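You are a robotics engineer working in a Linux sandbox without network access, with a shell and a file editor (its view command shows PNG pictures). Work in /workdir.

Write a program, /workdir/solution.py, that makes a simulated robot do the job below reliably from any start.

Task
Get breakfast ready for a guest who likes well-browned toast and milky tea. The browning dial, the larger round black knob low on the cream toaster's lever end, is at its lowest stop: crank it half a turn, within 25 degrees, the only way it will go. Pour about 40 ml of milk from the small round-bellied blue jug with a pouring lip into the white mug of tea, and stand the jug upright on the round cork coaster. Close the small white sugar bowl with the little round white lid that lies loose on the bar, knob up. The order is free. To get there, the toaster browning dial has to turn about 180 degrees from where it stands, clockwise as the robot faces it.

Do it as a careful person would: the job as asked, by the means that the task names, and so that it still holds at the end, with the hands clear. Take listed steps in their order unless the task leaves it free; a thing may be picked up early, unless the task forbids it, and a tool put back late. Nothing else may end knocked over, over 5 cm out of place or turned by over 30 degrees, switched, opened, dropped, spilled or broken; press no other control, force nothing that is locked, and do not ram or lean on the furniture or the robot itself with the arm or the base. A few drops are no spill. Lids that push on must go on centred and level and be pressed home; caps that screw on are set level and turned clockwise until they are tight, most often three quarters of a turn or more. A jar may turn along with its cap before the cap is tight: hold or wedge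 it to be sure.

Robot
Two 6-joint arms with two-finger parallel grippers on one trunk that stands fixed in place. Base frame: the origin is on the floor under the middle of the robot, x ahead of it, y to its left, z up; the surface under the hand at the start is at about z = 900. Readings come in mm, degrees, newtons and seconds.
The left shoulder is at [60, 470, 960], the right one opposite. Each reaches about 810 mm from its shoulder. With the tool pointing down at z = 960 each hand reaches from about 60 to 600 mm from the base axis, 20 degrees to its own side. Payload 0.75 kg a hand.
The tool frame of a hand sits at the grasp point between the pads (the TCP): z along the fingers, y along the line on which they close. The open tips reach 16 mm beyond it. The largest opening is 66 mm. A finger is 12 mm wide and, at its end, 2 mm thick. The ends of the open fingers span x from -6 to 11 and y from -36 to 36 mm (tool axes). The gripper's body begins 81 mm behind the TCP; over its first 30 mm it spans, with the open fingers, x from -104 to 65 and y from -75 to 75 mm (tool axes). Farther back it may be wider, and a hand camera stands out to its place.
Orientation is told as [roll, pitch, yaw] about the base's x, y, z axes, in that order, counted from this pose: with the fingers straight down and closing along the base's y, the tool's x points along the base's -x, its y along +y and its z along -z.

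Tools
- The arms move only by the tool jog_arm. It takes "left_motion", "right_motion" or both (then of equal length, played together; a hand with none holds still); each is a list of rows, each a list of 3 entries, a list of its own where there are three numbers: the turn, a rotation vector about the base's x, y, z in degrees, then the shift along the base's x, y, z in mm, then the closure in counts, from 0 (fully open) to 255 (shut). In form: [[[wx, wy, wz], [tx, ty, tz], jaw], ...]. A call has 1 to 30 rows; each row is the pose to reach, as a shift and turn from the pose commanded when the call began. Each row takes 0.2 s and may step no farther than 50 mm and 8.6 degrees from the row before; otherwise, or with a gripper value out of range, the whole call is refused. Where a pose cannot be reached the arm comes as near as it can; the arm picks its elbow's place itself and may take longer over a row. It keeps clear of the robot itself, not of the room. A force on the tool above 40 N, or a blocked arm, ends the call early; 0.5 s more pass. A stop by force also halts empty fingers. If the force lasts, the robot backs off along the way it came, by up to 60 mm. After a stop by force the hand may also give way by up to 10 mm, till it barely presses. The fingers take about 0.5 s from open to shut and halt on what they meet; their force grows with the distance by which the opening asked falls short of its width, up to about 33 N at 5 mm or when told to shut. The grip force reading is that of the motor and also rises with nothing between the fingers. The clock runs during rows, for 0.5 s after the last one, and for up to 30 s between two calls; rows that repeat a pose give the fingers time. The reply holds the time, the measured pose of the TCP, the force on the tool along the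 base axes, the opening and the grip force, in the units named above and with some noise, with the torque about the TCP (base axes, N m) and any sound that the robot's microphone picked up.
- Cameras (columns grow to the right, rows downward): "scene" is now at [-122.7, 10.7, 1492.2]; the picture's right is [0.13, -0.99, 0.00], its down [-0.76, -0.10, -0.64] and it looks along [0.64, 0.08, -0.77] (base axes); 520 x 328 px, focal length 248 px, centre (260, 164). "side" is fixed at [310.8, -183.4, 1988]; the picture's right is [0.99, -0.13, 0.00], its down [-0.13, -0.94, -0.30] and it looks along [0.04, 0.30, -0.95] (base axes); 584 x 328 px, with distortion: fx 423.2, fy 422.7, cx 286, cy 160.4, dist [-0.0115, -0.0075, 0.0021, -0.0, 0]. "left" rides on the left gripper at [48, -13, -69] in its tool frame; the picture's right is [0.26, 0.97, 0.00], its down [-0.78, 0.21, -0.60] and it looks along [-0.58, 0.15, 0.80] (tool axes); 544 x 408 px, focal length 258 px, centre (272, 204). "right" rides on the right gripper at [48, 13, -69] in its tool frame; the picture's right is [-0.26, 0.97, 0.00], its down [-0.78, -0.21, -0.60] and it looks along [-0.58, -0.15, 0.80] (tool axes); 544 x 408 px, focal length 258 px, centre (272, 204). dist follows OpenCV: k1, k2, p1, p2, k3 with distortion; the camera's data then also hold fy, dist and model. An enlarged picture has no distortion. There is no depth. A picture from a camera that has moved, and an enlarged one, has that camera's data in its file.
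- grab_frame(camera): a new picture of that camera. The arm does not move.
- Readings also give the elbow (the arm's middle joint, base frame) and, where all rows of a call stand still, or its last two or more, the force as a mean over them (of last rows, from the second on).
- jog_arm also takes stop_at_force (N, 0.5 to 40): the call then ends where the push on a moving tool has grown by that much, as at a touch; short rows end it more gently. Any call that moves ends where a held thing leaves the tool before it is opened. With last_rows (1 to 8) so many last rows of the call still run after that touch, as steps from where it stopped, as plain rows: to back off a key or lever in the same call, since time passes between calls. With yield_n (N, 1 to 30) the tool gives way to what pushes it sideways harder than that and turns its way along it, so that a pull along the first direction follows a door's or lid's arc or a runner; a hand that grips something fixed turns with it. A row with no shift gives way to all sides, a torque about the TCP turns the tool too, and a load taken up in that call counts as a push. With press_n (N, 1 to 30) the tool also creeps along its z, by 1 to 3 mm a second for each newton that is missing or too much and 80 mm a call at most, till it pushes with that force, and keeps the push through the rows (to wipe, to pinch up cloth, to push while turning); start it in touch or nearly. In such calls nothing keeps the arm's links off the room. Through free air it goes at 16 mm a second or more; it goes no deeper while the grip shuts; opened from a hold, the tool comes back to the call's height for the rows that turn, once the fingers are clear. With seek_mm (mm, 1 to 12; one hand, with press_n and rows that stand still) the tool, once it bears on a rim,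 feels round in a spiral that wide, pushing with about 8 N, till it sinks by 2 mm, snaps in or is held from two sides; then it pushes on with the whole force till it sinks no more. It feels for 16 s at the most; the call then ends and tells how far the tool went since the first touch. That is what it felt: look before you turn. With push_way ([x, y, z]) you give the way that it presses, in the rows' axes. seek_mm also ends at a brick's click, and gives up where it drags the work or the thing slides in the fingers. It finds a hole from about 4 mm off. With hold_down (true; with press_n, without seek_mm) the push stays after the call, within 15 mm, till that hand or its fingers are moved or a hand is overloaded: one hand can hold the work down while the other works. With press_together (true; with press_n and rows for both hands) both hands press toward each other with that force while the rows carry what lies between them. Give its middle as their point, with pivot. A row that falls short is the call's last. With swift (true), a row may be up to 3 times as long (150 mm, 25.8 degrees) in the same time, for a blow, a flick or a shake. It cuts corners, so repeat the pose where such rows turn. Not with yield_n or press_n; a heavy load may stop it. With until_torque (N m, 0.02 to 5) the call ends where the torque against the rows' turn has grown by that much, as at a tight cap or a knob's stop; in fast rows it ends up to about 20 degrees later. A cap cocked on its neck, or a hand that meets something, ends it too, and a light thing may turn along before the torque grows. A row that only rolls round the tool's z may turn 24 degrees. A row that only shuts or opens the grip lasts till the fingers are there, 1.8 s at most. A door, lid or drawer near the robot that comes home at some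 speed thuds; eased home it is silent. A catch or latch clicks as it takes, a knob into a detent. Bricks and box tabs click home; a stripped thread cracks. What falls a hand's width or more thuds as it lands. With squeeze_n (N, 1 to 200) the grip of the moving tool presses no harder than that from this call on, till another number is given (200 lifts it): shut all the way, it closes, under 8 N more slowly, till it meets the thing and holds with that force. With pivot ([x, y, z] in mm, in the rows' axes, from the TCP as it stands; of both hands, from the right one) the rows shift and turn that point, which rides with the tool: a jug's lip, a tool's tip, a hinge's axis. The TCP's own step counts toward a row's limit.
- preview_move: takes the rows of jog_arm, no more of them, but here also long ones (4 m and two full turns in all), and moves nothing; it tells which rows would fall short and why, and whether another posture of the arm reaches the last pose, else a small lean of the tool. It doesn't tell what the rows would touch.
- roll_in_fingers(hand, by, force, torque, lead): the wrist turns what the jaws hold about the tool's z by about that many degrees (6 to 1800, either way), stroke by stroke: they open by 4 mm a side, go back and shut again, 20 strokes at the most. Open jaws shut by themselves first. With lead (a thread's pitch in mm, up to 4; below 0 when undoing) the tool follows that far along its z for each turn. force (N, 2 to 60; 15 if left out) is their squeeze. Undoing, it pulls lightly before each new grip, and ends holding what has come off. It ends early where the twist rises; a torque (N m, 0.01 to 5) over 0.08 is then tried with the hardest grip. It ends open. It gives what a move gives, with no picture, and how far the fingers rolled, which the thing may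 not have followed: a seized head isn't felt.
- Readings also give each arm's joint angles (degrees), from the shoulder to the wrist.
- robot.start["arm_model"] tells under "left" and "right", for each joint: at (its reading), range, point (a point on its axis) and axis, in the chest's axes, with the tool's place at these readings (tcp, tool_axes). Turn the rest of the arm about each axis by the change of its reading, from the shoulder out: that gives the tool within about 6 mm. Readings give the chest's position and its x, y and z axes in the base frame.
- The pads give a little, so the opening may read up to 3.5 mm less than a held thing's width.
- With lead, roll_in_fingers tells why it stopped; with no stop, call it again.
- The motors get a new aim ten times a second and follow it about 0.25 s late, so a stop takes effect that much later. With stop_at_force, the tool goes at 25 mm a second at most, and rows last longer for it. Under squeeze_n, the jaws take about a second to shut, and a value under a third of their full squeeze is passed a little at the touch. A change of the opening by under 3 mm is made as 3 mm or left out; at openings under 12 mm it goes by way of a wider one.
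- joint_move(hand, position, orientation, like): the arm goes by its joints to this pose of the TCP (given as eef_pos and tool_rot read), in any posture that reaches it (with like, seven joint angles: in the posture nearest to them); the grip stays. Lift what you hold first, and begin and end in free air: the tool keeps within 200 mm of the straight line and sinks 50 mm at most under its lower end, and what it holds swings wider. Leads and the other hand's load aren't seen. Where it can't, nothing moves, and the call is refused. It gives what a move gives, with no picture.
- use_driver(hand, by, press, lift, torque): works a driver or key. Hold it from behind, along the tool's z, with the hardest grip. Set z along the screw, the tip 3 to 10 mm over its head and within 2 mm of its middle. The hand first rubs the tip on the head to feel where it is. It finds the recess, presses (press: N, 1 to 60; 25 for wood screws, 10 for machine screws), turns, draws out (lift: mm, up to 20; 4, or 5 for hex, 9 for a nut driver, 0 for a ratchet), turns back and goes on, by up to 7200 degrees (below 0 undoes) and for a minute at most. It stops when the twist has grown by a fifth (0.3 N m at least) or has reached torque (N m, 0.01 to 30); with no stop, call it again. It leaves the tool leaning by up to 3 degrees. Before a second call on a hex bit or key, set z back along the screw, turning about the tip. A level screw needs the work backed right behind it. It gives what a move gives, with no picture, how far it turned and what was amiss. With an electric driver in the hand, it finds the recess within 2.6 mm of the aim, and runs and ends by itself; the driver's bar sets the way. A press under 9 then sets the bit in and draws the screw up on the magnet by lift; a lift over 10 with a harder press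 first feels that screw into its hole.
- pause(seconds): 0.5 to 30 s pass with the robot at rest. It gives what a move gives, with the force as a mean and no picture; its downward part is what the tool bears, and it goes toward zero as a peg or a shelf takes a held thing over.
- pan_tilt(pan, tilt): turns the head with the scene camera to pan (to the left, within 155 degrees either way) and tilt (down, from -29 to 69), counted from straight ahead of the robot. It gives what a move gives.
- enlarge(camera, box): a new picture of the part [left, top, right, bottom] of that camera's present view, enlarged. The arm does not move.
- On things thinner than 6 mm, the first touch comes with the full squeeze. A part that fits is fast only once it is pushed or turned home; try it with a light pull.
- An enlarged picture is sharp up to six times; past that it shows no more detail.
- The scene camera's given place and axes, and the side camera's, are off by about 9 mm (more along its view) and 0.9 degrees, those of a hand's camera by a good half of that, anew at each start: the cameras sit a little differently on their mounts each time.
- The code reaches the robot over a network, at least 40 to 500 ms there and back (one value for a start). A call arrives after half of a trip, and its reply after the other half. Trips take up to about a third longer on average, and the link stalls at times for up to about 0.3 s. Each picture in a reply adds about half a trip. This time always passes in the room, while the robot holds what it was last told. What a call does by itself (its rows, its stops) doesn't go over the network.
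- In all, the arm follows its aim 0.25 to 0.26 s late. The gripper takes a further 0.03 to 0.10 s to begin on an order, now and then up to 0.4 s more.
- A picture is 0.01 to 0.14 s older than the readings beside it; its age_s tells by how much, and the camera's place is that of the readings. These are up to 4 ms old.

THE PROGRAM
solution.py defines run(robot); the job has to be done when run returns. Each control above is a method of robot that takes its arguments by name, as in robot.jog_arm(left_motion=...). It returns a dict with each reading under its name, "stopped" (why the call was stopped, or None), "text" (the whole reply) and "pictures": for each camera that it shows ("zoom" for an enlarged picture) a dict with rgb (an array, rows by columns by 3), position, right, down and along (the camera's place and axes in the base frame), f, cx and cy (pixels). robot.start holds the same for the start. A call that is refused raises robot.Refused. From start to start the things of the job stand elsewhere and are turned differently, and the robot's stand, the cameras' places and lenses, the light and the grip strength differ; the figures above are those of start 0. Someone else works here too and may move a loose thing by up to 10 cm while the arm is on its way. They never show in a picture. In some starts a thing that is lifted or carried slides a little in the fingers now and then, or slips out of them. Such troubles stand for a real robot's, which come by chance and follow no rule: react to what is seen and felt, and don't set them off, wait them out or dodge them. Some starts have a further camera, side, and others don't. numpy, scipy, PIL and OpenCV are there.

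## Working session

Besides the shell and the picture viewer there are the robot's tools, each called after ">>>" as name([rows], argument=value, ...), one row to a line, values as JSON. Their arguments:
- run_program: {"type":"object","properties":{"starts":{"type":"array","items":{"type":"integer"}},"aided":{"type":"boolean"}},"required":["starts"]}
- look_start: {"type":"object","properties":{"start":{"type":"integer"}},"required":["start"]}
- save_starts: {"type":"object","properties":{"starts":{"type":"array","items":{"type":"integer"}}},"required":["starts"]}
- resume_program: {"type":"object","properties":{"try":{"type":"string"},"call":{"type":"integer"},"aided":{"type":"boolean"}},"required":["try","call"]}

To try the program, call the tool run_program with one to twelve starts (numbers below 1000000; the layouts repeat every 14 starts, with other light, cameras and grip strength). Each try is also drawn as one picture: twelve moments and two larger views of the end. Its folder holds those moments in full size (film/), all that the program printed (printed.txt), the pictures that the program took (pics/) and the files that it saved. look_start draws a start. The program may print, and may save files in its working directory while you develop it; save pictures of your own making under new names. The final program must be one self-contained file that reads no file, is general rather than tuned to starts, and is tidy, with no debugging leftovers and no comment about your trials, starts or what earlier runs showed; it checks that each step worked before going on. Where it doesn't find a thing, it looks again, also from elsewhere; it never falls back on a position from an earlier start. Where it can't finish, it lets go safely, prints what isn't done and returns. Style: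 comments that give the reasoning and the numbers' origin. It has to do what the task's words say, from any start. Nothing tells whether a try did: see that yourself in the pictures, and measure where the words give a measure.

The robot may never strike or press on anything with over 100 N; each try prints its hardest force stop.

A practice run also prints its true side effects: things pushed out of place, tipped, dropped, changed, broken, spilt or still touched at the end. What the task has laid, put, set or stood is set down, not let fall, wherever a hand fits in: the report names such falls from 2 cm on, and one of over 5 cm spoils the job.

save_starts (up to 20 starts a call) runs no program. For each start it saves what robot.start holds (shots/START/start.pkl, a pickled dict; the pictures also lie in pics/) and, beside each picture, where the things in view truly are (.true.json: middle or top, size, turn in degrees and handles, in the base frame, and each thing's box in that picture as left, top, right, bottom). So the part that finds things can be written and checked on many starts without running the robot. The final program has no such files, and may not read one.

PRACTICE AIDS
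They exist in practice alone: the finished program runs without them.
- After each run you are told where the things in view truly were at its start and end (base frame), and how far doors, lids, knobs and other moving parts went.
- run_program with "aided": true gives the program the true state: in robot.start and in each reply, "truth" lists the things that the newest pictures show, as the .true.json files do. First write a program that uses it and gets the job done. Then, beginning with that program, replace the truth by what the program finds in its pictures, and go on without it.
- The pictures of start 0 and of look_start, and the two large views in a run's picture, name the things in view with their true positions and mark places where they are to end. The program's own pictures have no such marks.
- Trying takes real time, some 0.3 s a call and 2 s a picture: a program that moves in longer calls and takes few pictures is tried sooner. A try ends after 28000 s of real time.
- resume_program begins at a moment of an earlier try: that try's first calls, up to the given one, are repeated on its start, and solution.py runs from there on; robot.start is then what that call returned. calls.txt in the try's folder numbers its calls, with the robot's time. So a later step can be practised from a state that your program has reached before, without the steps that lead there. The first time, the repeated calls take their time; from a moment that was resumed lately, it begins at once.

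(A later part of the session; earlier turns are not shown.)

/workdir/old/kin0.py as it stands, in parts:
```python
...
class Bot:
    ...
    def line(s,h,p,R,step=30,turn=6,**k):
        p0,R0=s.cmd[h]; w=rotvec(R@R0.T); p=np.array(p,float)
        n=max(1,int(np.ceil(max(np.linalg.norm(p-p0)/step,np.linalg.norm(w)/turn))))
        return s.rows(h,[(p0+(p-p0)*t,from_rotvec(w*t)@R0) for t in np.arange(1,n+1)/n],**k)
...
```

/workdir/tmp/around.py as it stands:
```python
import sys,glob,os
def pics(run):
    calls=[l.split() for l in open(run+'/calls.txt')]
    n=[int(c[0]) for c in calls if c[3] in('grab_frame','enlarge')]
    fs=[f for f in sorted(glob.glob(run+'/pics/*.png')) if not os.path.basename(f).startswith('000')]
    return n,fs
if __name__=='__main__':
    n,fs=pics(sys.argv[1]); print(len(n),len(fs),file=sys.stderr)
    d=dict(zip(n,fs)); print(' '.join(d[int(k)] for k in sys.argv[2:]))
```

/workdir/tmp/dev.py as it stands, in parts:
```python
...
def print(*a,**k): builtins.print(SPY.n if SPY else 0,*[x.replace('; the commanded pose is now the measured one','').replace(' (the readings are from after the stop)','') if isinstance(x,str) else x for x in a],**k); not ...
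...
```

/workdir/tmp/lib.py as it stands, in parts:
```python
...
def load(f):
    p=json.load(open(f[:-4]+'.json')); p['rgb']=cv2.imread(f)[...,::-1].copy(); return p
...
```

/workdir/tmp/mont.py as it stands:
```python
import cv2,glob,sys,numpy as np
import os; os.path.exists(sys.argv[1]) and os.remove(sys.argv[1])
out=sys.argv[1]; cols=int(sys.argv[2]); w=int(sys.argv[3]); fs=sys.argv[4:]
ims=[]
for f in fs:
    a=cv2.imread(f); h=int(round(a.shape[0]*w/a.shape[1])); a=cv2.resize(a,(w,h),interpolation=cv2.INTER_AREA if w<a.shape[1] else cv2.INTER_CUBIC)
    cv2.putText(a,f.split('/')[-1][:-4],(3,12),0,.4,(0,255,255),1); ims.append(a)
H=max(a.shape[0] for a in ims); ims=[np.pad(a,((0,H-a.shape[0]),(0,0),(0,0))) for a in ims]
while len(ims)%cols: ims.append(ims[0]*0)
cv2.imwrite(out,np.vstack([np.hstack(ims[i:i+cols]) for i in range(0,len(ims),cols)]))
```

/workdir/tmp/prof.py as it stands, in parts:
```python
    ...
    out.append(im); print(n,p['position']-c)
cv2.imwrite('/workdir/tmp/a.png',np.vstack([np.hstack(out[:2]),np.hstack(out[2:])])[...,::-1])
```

```bash
cd /workdir && python3 tmp/mont.py tmp/m.png 4 390 $(python3 tmp/around.py runs/026_start222 241 251 252 253 2>/dev/null) $(python3 tmp/around.py runs/026_start232 207 215 216 217 2>/dev/null) $(python3 tmp/around.py runs/026_start222 33 35 38 39 2>/dev/null)
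python3 - <<'E'
import sys; sys.path.insert(0,'/workdir/tmp')
from around import pics
for s,a,b in((222,18,56),(233,85,112),(225,148,180)):
    n,fs=pics('/workdir/runs/026_start%d'%s); print(s,[(k,f.split('/')[-1][:-4]) for k,f in zip(n,fs) if a<=k<=b])
E
```

```text
222 [(21, '025_left'), (24, '029_left'), (27, '033_left'), (29, '035_left'), (31, '038_left'), (37, '047_left'), (38, '048_left'), (55, '071_scene'), (56, '072_zoom')]
233 [(85, '103_scene'), (86, '104_zoom'), (90, '109_right'), (93, '112_right'), (97, '117_right'), (100, '120_right'), (108, '130_scene'), (109, '131_zoom'), (110, '132_zoom'), (111, '133_zoom'), (112, '134_zoom')]
225 [(151, '175_left'), (153, '177_left'), (155, '180_left'), (159, '184_left'), (161, '186_left'), (164, '190_left'), (165, '191_scene'), (166, '192_zoom'), (179, '206_scene'), (180, '207_zoom')]
```

```bash
cd /workdir && python3 tmp/mont.py tmp/m.png 4 390 $(python3 tmp/around.py runs/026_start222 241 251 252 253 2>/dev/null) $(python3 tmp/around.py runs/026_start232 207 215 216 217 2>/dev/null) $(python3 tmp/around.py runs/026_start222 29 31 37 38 2>/dev/null) $(python3 tmp/around.py runs/026_start233 93 97 100 108 2>/dev/null) $(python3 tmp/around.py runs/026_start225 161 164 165 166 2>/dev/null)
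```

```text
(no output)
```

View /workdir/tmp/m.png

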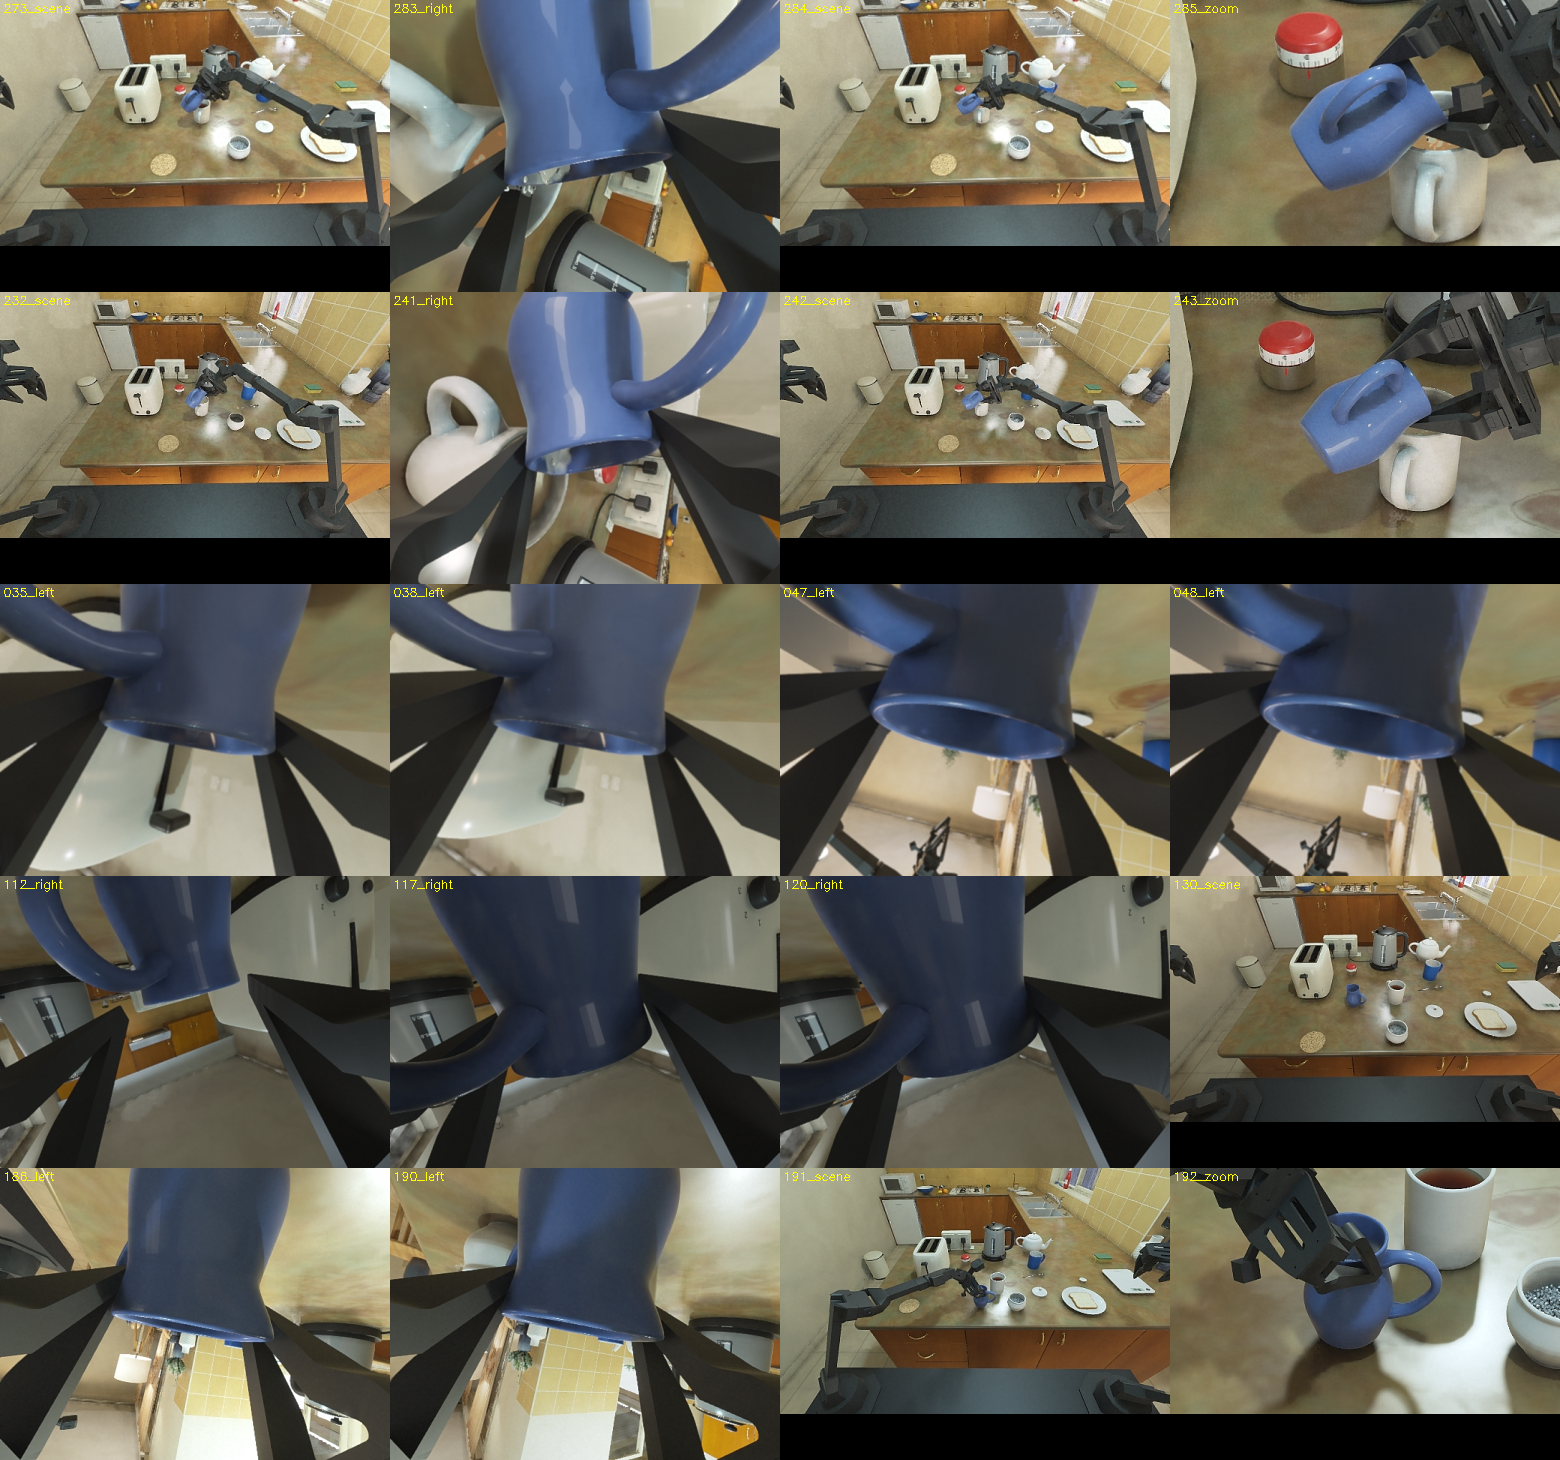

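```bash
cd /workdir && cat src/c_fit.py | head -120; python3 - <<'E'
import sys; sys.path.insert(0,'/workdir/tmp')
from around import pics
for s,a,b in((233,9,20),(233,320,330),(233,356,370),(225,9,24),(225,440,470)):
    n,fs=pics('/workdir/runs/026_start%d'%s); print(s,[(k,f.split('/')[-1][:-4]) for k,f in zip(n,fs) if a<=k<=b])
E
```

```text
# ------------------------------------------------ fitting shapes to pictures

def camera_pose(data):
    pose = shift(*data["position"])
    pose[:3, :3] = np.transpose([data["right"], data["down"], data["along"]])
    return pose


class Picture:
    """A picture, its camera's pose, and a mask of what is not to be looked at."""

    def __init__(self, data, pose):
        self.rgb, self.pose = np.asarray(data["rgb"]), pose
        self.f, self.centre = data["f"], np.array([data["cx"], data["cy"]])
        self.size = np.array(self.rgb.shape[1::-1])
        # Differences of logarithms don't depend on brightness or colour cast.
        red, green, blue = cv2.split(np.log(cv2.GaussianBlur(np.float32(self.rgb), (0, 0), 0.8) + 20))
        self.tones = np.dstack([(red + green + blue) / 3, 1.5 * (blue - red), 1.5 * (green - (red + blue) / 2)])
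        self.hidden = np.ones(self.rgb.shape[:2], np.uint8)
        self.hidden[3:-3, 3:-3] = 0
        self.gradients = {}

    @property
    def eye(self):
        return origin(self.pose)

    def project(self, points):
        local = apply(inv(self.pose), points)
        depth = np.maximum(local[..., 2], 1)
        return self.centre + self.f * local[..., :2] / depth[..., None], depth

    def hide(self, pose, parts):
        for part in parts:
            pixels, depth = self.project(apply(pose, part))
            if np.any(depth > 3):
                hull = cv2.convexHull(np.int32(np.clip(pixels[depth > 3], -2e4, 2e4)))
                cv2.fillConvexPoly(self.hidden, hull, 1)
                cv2.polylines(self.hidden, [hull], True, 1, 6)
        self.gradients = {}

    def shows(self, pixels):
        u, v = np.moveaxis(np.clip(pixels, 0, self.size - 1).astype(int), -1, 0)
        return self.hidden[v, u] == 0

    def sample(self, pixels):
        return cv2.remap(self.tones, np.float32(pixels - 0.5), None, cv2.INTER_LINEAR,
                         borderMode=cv2.BORDER_REPLICATE)

    def outline(self, shape, pose, gap=2.0):
        """The shape's edges: points, normals in the picture, and which are outer."""
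        points, normals, outer = shape.edges(apply(inv(pose), self.eye), gap)
        return apply(pose, points), unit(rotate(inv(self.pose) @ pose, normals)[:, :2]), outer

    def slopes(self, coarse):
        """The tones' gradients along the columns and rows, at 1/coarse the size."""
        if coarse not in self.gradients:
            tones = self.tones
            if coarse > 1:
                tones = cv2.resize(cv2.GaussianBlur(tones, (0, 0), 0.7 * coarse), None, fx=1 / coarse, fy=1 / coarse,
                                   interpolation=cv2.INTER_AREA)
            slopes = np.dstack(np.gradient(tones, axis=(1, 0)))
            slopes[cv2.resize(self.hidden, tones.shape[1::-1], interpolation=cv2.INTER_NEAREST) > 0] = 0
            slopes[[0, -1]] = slopes[:, [0, -1]] = 0
            self.gradients[coarse] = slopes
        return self.gradients[coarse]


def tint_bonus(change, tint):
    """1 for an edge whose inner side has the thing's tint, down to 0.1 for the reverse."""
    return 0.55 + 0.45 * np.clip(2 * unit(change) @ tint, -1, 1)


def rate(picture, shape, pose, offsets, step):
    """For each offset, the share of the shape's edges that have a match within about `step`."""
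    points, normals, outer = picture.outline(shape, pose, max(3.0, step))
    local = apply(inv(picture.pose), points)
    coarse = max(1, round(0.7 * step * picture.f / max(np.median(local[:, 2]), 20)))
    slopes = picture.slopes(coarse)
    offsets, score = rotate(inv(picture.pose), offsets), 0
    for point, (nu, nv), is_outer in zip(local, normals, outer):
        moved = point + offsets
        pixels = (picture.centre + picture.f * moved[:, :2] / np.maximum(moved[:, 2:], 1)) / coarse
        u, v = np.clip(pixels, 0, np.array(slopes.shape[1::-1]) - 1).astype(int).T
        du, dv = np.split(slopes[v, u], 2, axis=1)
        across, along = -(nu * du + nv * dv), nu * dv - nv * du
        power = np.sum(across ** 2, 1)
        match = power / (power + 4 * np.sum(along ** 2, 1) + 0.03 ** 2)  # 0.03: well over the grain
        score = score + (match * tint_bonus(across, shape.tint) if is_outer else match)
    return score / len(points)


def nearest_edges(picture, pixels, normals, outer, tint, reach):
    """Pixels to the best edge along each normal, and how clear that edge is (0 to 1)."""
    step = max(0.5, reach / 16)
    offsets = around_zero(reach + step, step)
    lines = pixels[:, None] + offsets[:, None] * normals[:, None]
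    aside = 1.5 * normals[:, None, ::-1] * [-1, 1]
    tones = sum(picture.sample(lines + k * aside) for k in (-1, 0, 1)) / 3
    change, offsets = (tones[:, :-2] - tones[:, 2:]) / (2 * step), offsets[1:-1]
    strength = norm(change, axis=-1) * np.where(outer[:, None], tint_bonus(change, tint), 1)
    before, here, after = strength[:, :-2], strength[:, 1:-1], strength[:, 2:]
    offsets, peak = offsets[1:-1], (here >= before) & (here > after)
    best = np.argmax(peak * np.sqrt(here) * np.exp(-0.8 * (offsets / reach) ** 2), 1)
    before, here, after, peak = (a[np.arange(len(best)), best] for a in (before, here, after, peak))
    fine = np.clip(0.5 * (before - after) / np.minimum(before - 2 * here + after, -1e-9), -0.5, 0.5)
    return offsets[best] + step * fine, peak * np.clip((here - 0.008) / 0.03, 0, 1)


def evidence(picture, shape, pose):
    """Edges that have a match count for the pose, those in view without one against it."""
    points, normals, outer = picture.outline(shape, pose)
    pixels, depth = picture.project(points)
    scale = picture.f / np.median(depth)
    miss, clear = nearest_edges(picture, pixels, normals, outer, shape.tint, max(2, 2.5 * scale))
    return np.sum((np.sqrt(clear) * np.exp(-(miss / scale / 1.3) ** 2) - 0.4) * picture.shows(pixels))


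class Fit:
    """A shape's pose in a picture, pulled from a guess onto the nearest edges.

233 [(9, '010_zoom'), (10, '011_zoom'), (11, '012_zoom'), (12, '013_zoom'), (13, '014_zoom'), (14, '015_zoom'), (15, '017_zoom'), (16, '018_zoom'), (17, '019_zoom')]
233 [(320, '351_zoom'), (321, '352_zoom'), (322, '353_zoom'), (323, '354_scene'), (324, '355_zoom'), (328, '359_right')]
233 [(358, '390_scene'), (359, '391_zoom'), (360, '392_zoom'), (361, '393_zoom'), (362, '394_zoom'), (363, '395_zoom'), (364, '396_scene'), (365, '397_zoom'), (366, '398_scene'), (367, '399_zoom'), (368, '400_scene'), (369, '401_zoom')]
225 [(9, '010_zoom'), (10, '011_zoom'), (11, '012_zoom'), (12, '013_zoom'), (13, '014_zoom'), (14, '015_zoom'), (15, '017_zoom'), (16, '018_zoom'), (17, '019_zoom'), (18, '020_zoom'), (19, '021_zoom'), (20, '022_zoom'), (21, '023_zoom')]
225 [(443, '477_scene'), (444, '478_zoom'), (445, '479_zoom'), (446, '480_zoom'), (447, '481_zoom'), (448, '482_zoom'), (449, '483_zoom'), (450, '484_zoom'), (451, '485_zoom'), (452, '486_zoom'), (453, '487_zoom'), (454, '488_zoom'), (455, '489_scene'), (456, '490_zoom'), (458, '492_scene'), (459, '493_zoom'), (461, '495_scene'), (462, '496_zoom'), (463, '497_scene'), (464, '498_zoom')]
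```

```bash
cd /workdir && md5sum solution.py && python3 tmp/mont.py tmp/m.png 4 390 runs/026_start233/pics/{013,391,397,399}_zoom.png runs/026_start225/pics/{013,478,490,496}_zoom.png
```

```text
6e12ef8ebe9fcf5fb61655ce7289183f  solution.py
```

View /workdir/tmp/m.png

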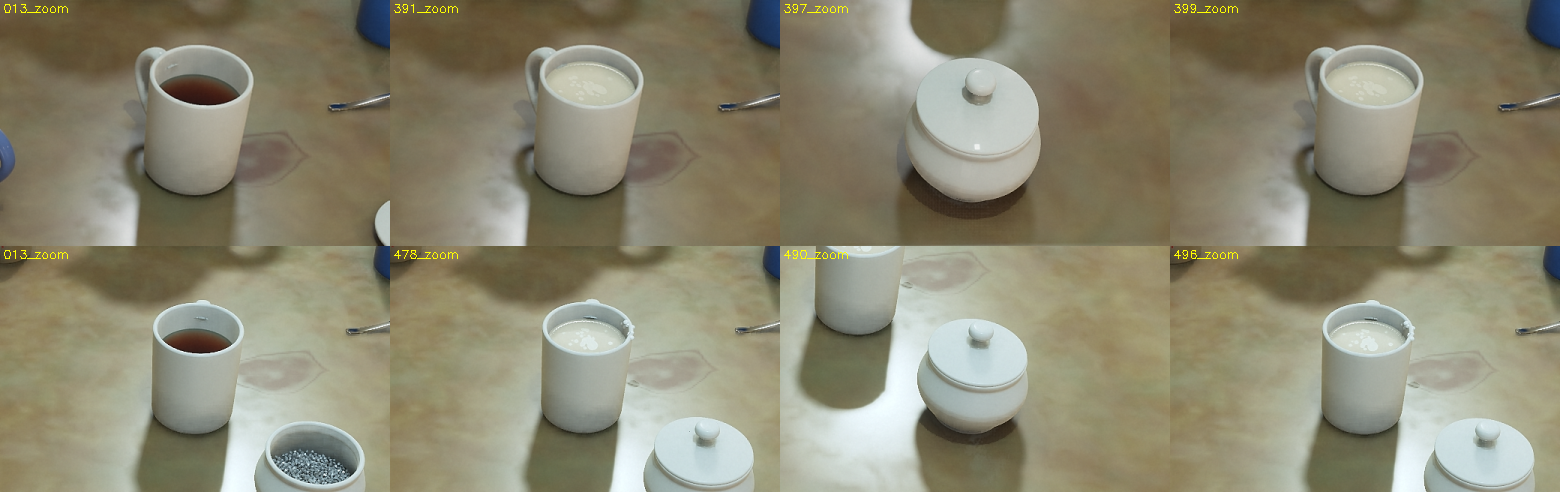

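```bash
cd /workdir && python3 - <<'E' > tmp/list.txt
import sys; sys.path.insert(0,'/workdir/tmp')
from around import pics
n,fs=pics('/workdir/runs/026_start225')
print(' '.join(f for k,f in zip(n,fs) if (214<=k<=258 or 308<=k<=332) and 'scene' not in f))
E
wc -w tmp/list.txt; python3 tmp/mont.py tmp/m.png 6 260 $(cat tmp/list.txt)
```

```text
27 tmp/list.txt
```

View /workdir/tmp/m.png

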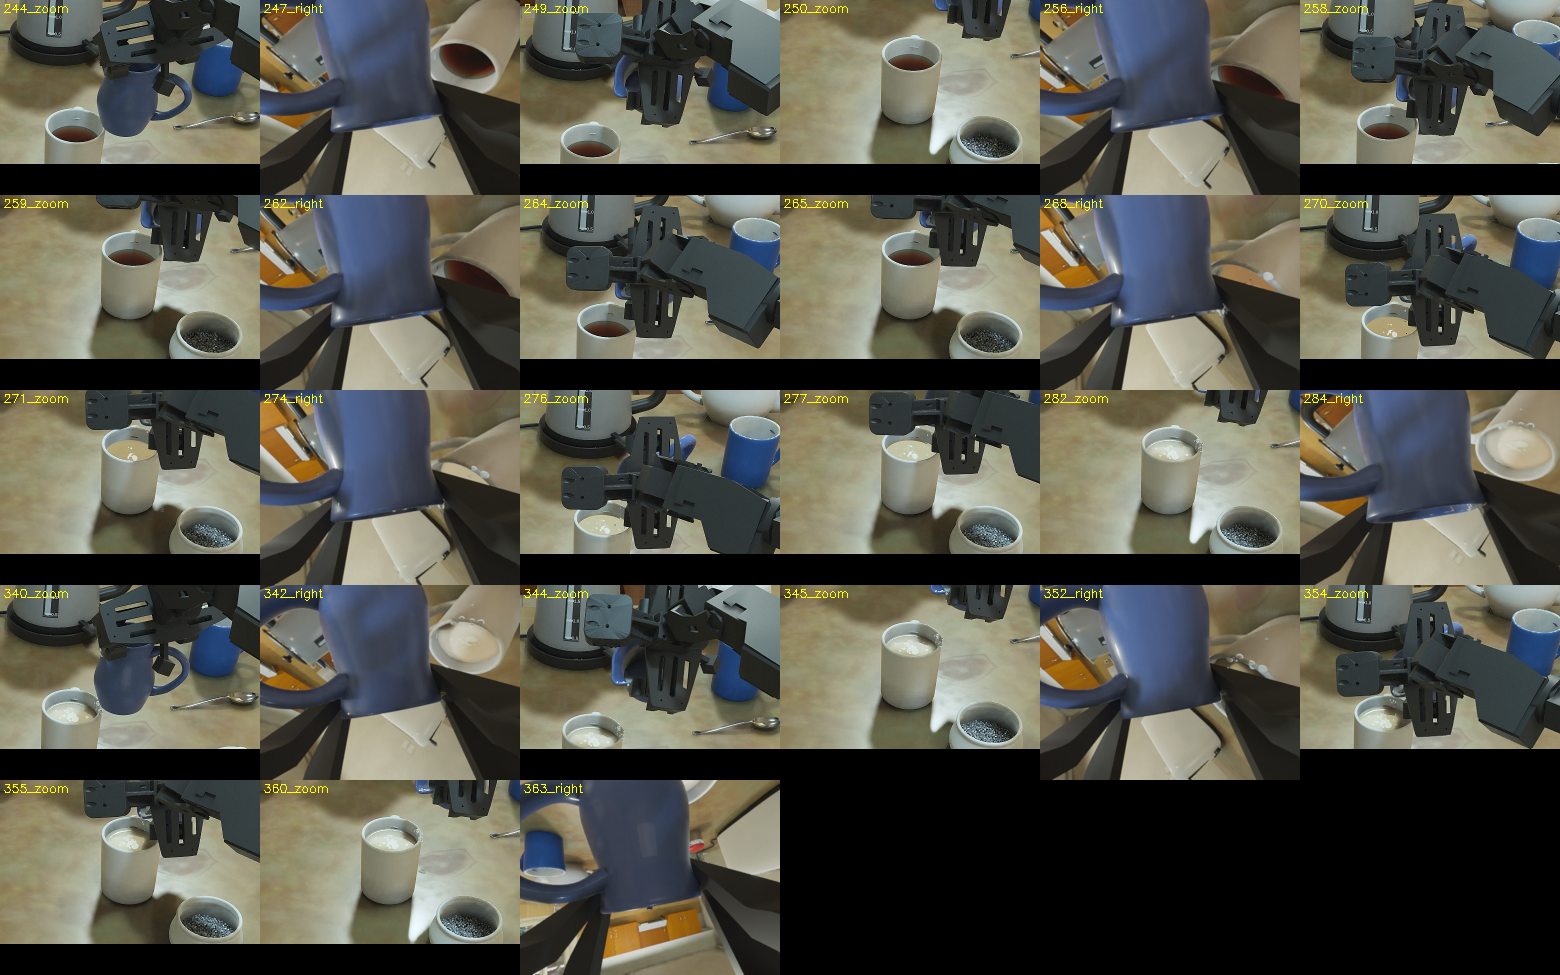

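```bash
cd /workdir && cat > tmp/mugs.py <<'E'
import sys,glob,cv2,numpy as np
ims=[]
for run in sys.argv[1:]:
    fs=sorted(glob.glob(run+'/pics/*_zoom.png'))
    a=cv2.imread(fs[-2]); h,w=a.shape[:2]
    a=a[h//2-125:h//2+135,w//2-130:w//2+130].copy()
    cv2.putText(a,run.split('start')[-1],(3,14),0,.5,(0,255,255),1); ims.append(a)
while len(ims)%6: ims.append(ims[0]*0)
cv2.imwrite('tmp/m.png',np.vstack([np.hstack(ims[i:i+6]) for i in range(0,len(ims),6)]))
E
python3 tmp/mugs.py runs/025_start2* runs/026_start2*
```

```text
(no output)
```

View /workdir/tmp/m.png

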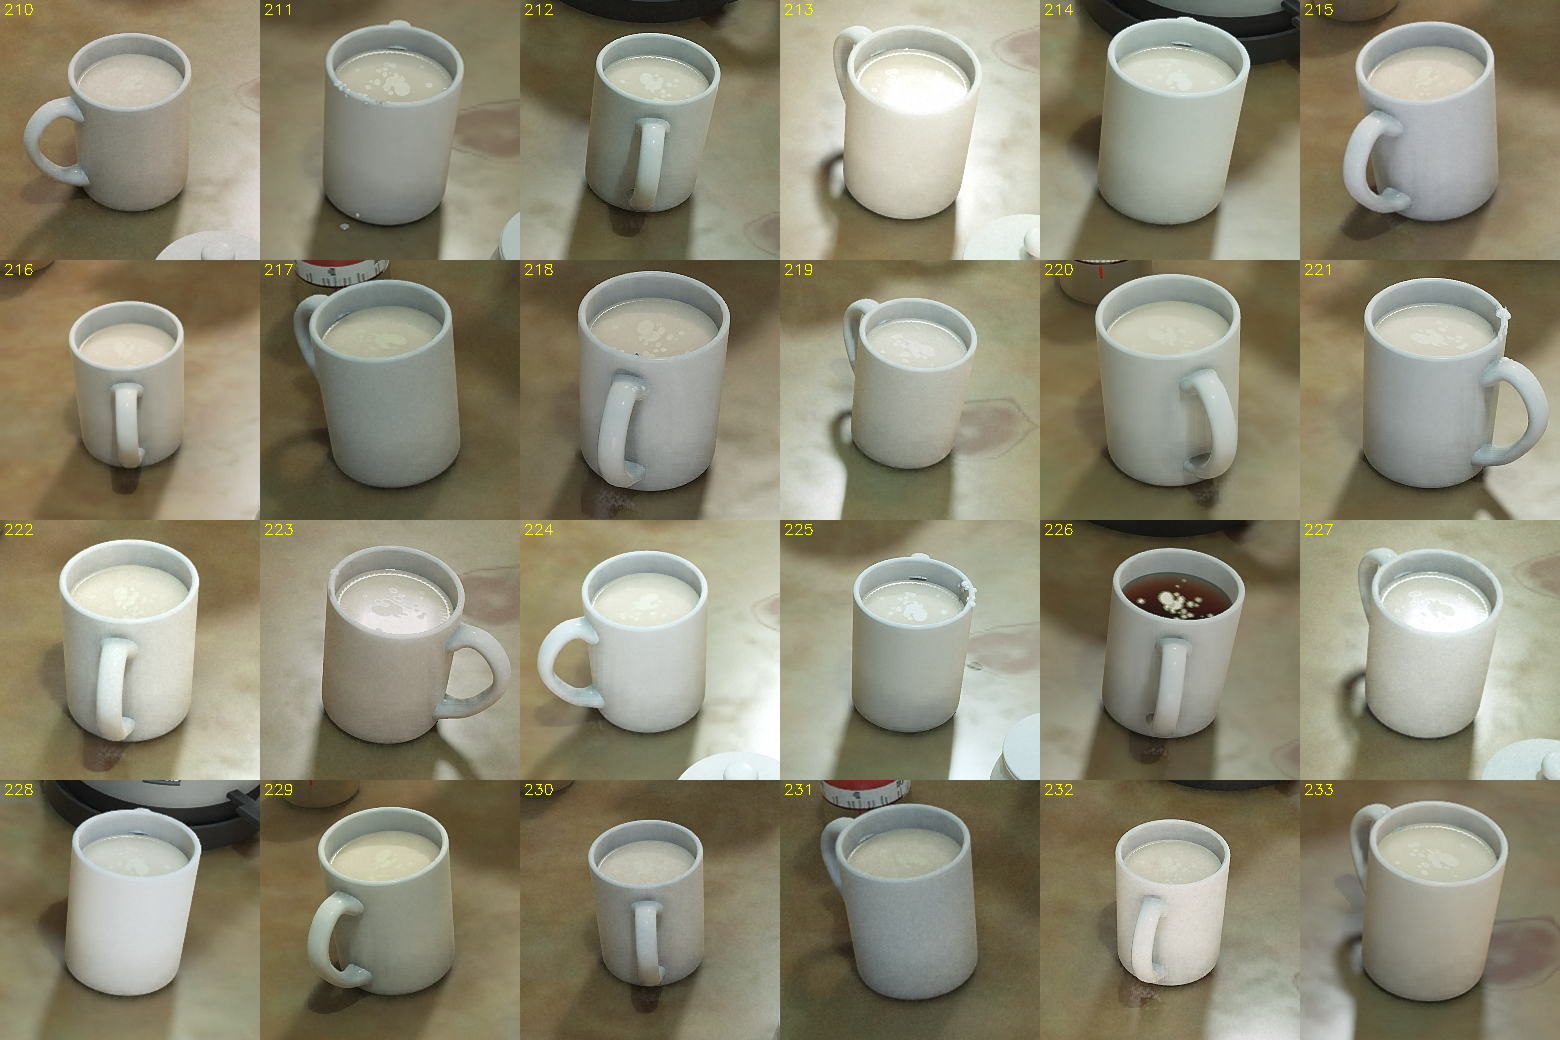

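```bash
cd /workdir && awk '{c=substr($4,1,1); if($4=="jog_arm")c="j"; if($4=="joint_move")c="M"; if($4=="grab_frame")c="g"; if($4=="enlarge")c="e"; if($4=="pan_tilt")c="P"; if(($1-1)%50==0) printf "\n%d(%ds) ",$1,$2; printf "%s",c} END{print ""}' runs/026_start226/calls.txt; python3 - <<'E'
import sys; sys.path.insert(0,'/workdir/tmp')
from around import pics
n,fs=pics('/workdir/runs/026_start226')
print([(k,f.split('/')[-1][:-4]) for k,f in zip(n,fs) if k>70 and k<175 and 'scene' not in f])
E
```

```text
1(0s) gMggMgPgeeeeeeeeejMjjgjgjgjgjgjjjjjjjgjgjgjjjjjjjj
51(73s) gjgjgjjjjjgjgjgjjjjgjjjjMjgeeeeeegejMjgjjjjgjgjgjg
101(148s) jjggejggeejjjjjggeejjggeejjggeejjggeejjggeejjjgejj
151(216s) gjjjggeejjjjjjjMjgeeeeeegejMjgjgjjMjgeeeeeeeeeejMj
201(272s) gjjjgjgjjjjjgjggjggjggegjjjjjjjjMjgeeeeegegege
[(78, '095_zoom'), (79, '096_zoom'), (80, '097_zoom'), (81, '098_zoom'), (82, '099_zoom'), (83, '100_zoom'), (85, '102_zoom'), (89, '107_right'), (94, '113_right'), (96, '115_right'), (98, '117_right'), (100, '120_right'), (103, '124_right'), (105, '126_zoom'), (107, '128_right'), (109, '130_zoom'), (110, '131_zoom'), (116, '138_right'), (118, '140_zoom'), (119, '141_zoom'), (122, '144_right'), (124, '146_zoom'), (125, '147_zoom'), (128, '150_right'), (130, '152_zoom'), (131, '153_zoom'), (134, '156_right'), (136, '158_zoom'), (137, '159_zoom'), (140, '162_right'), (142, '164_zoom'), (143, '165_zoom'), (148, '170_zoom'), (151, '173_right'), (155, '178_right'), (157, '180_zoom'), (158, '181_zoom'), (169, '193_zoom'), (170, '194_zoom'), (171, '195_zoom'), (172, '196_zoom'), (173, '197_zoom'), (174, '198_zoom')]
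```

```bash
cd /workdir && python3 tmp/mont.py tmp/m.png 4 390 runs/026_start226/pics/{102,131,141,147,153,159,165,170,193}_zoom.png runs/026_start226/pics/{150,156,162}_right.png
```

```text
(no output)
```

View /workdir/tmp/m.png

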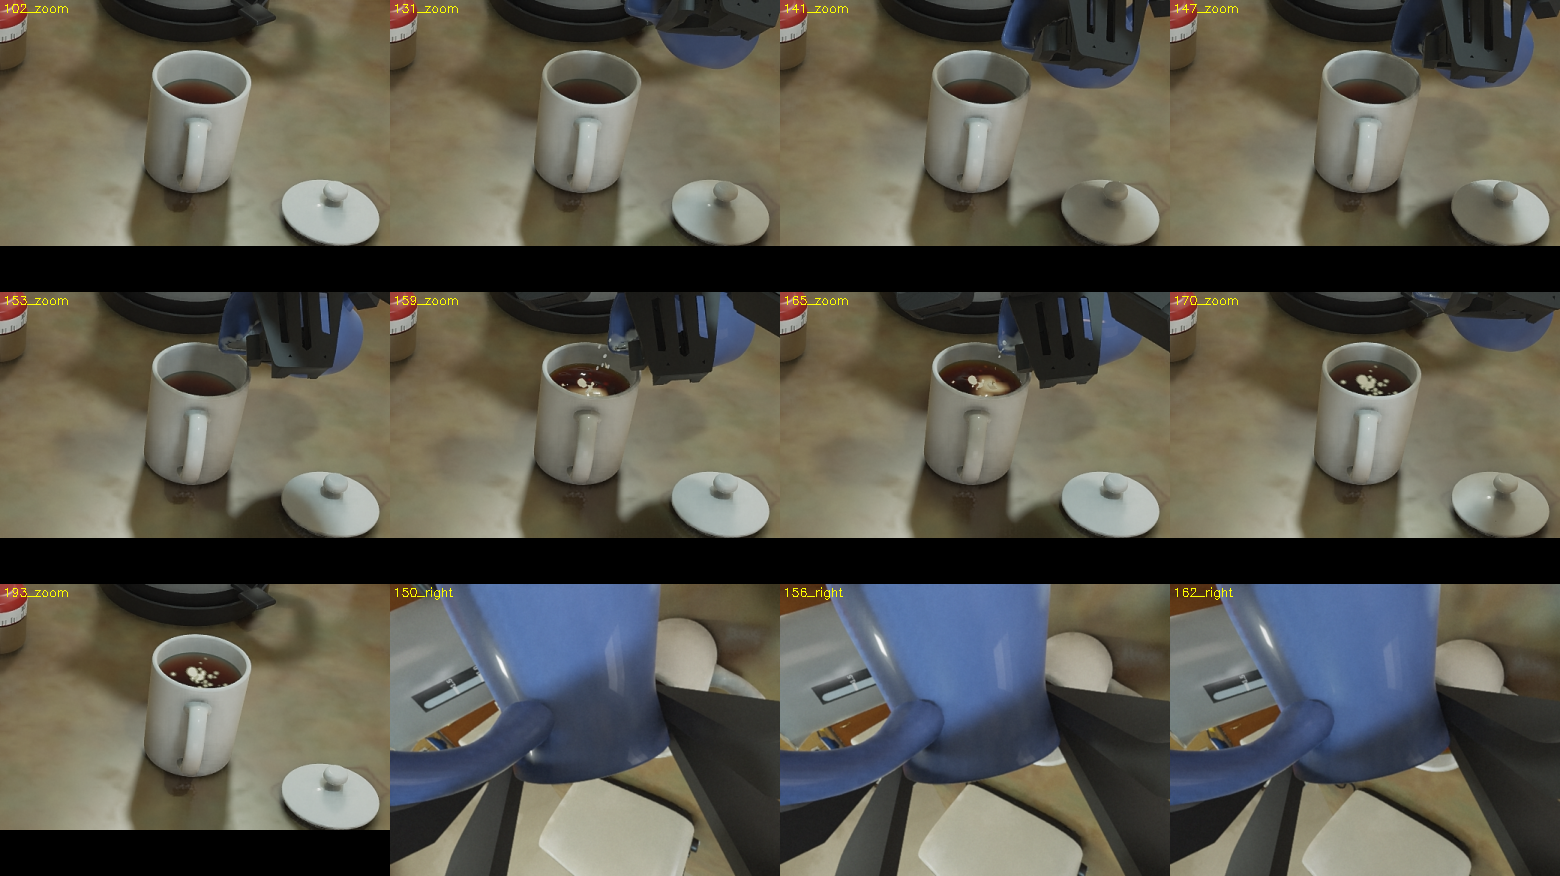

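```bash
cd /workdir && python3 - <<'E'
import cv2,json,numpy as np,glob
r='runs/026_start226/pics/'
out=[]
for n in ('102','193'):
    a=cv2.imread(r+n+'_zoom.png'); j=json.load(open(r+n+'_zoom.json'))
    print(n,j)
    c=cv2.resize(a[55:155,195:345],None,fx=5,fy=5,interpolation=cv2.INTER_CUBIC)
    for y in range(60,155,10):
        cv2.line(c,(0,(y-55)*5),(25,(y-55)*5),(0,255,255),1); cv2.putText(c,str(y),(28,(y-55)*5+4),0,.4,(0,255,255),1)
    out.append(c)
    g=a[:,266:272].mean(1)
    print([ (y,int(g[y].mean())) for y in range(64,112,2)])
film=cv2.imread('runs/026_start226/film.png')[600:,:640]
top=np.hstack(out)
f=cv2.resize(film[100:300,200:500],(750,500),interpolation=cv2.INTER_CUBIC)
last=cv2.imread(sorted(glob.glob('runs/026_start226/film/*.png'))[-1]); print(last.shape)
h,w=last.shape[:2]
l=cv2.resize(last[int(h*.3):int(h*.7),int(w*.4):int(w*.4)+int(h*.6)],(750,500),interpolation=cv2.INTER_CUBIC)
cv2.imwrite('tmp/a.png',np.vstack([top,np.hstack([f,l])]))
E
ls runs | awk -F_ '{print $1}' | uniq -c | tr '\n' ' '
```

```text
102 {'position': [-114.0, -0.1, 1504.7], 'right': [-0.0011, -1.0, 0.0], 'down': [-0.6699, 0.0007, -0.7424], 'along': [0.7424, -0.0008, -0.6699], 'f': 1427.2, 'cx': -23.9, 'cy': 265.6, 'age_s': 0.02}
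[(64, 56), (66, 51), (68, 200), (70, 174), (72, 153), (74, 146), (76, 140), (78, 137), (80, 133), (82, 130), (84, 130), (86, 128), (88, 127), (90, 128), (92, 128), (94, 127), (96, 127), (98, 126), (100, 126), (102, 125), (104, 127), (106, 71), (108, 76), (110, 72)]
193 {'position': [-114.0, -0.1, 1504.7], 'right': [-0.0011, -1.0, 0.0], 'down': [-0.6699, 0.0007, -0.7424], 'along': [0.7424, -0.0008, -0.6699], 'f': 1427.2, 'cx': -23.9, 'cy': 265.6, 'age_s': 0.029}
[(64, 57), (66, 52), (68, 200), (70, 173), (72, 152), (74, 145), (76, 139), (78, 137), (80, 133), (82, 130), (84, 130), (86, 129), (88, 128), (90, 131), (92, 70), (94, 76), (96, 72), (98, 67), (100, 61), (102, 53), (104, 91), (106, 73), (108, 42), (110, 39)]
(400, 640, 3)
      1 002       1 003       1 004       5 005       2 006       2 007       1 008       2 009       2 010       4 011       1 012      11 013       2 014       1 015       4 016      10 017      10 018       1 019       2 021      12 022       8 023      12 024      12 025      12 026 
```

View /workdir/tmp/a.png

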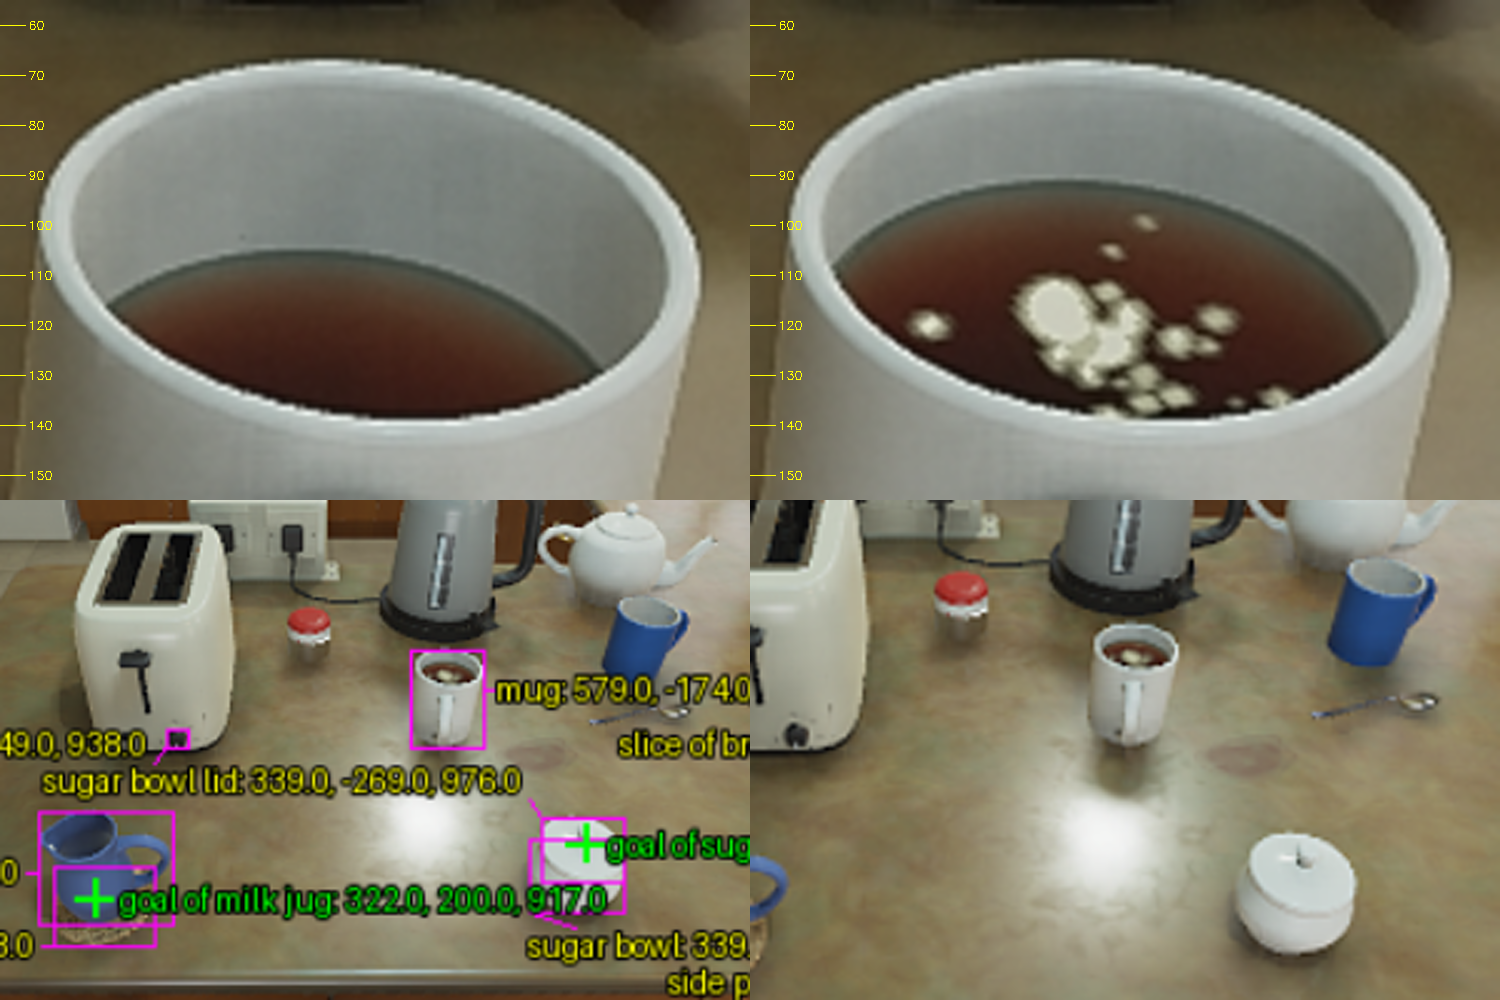

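```bash
cd /workdir && cat > tmp/mugs2.py <<'E'
import sys,glob,cv2,numpy as np
ims=[]
for run in sys.argv[1:]:
    fs=sorted(glob.glob(run+'/pics/*_zoom.png'))
    if len(fs)<20: continue
    a=cv2.imread(fs[-2]); h,w=a.shape[:2]
    a=a[h//2-115:h//2+15,w//2-78:w//2+78].copy()
    cv2.putText(a,run.split('/')[-1].replace('start',''),(3,12),0,.42,(0,255,255),1); ims.append(a)
while len(ims)%10: ims.append(ims[0]*0)
cv2.imwrite('tmp/m.png',np.vstack([np.hstack(ims[i:i+10]) for i in range(0,len(ims),10)]))
E
python3 tmp/mugs2.py runs/01[6-9]_* runs/02[1-4]_*
```

```text
(no output)
```

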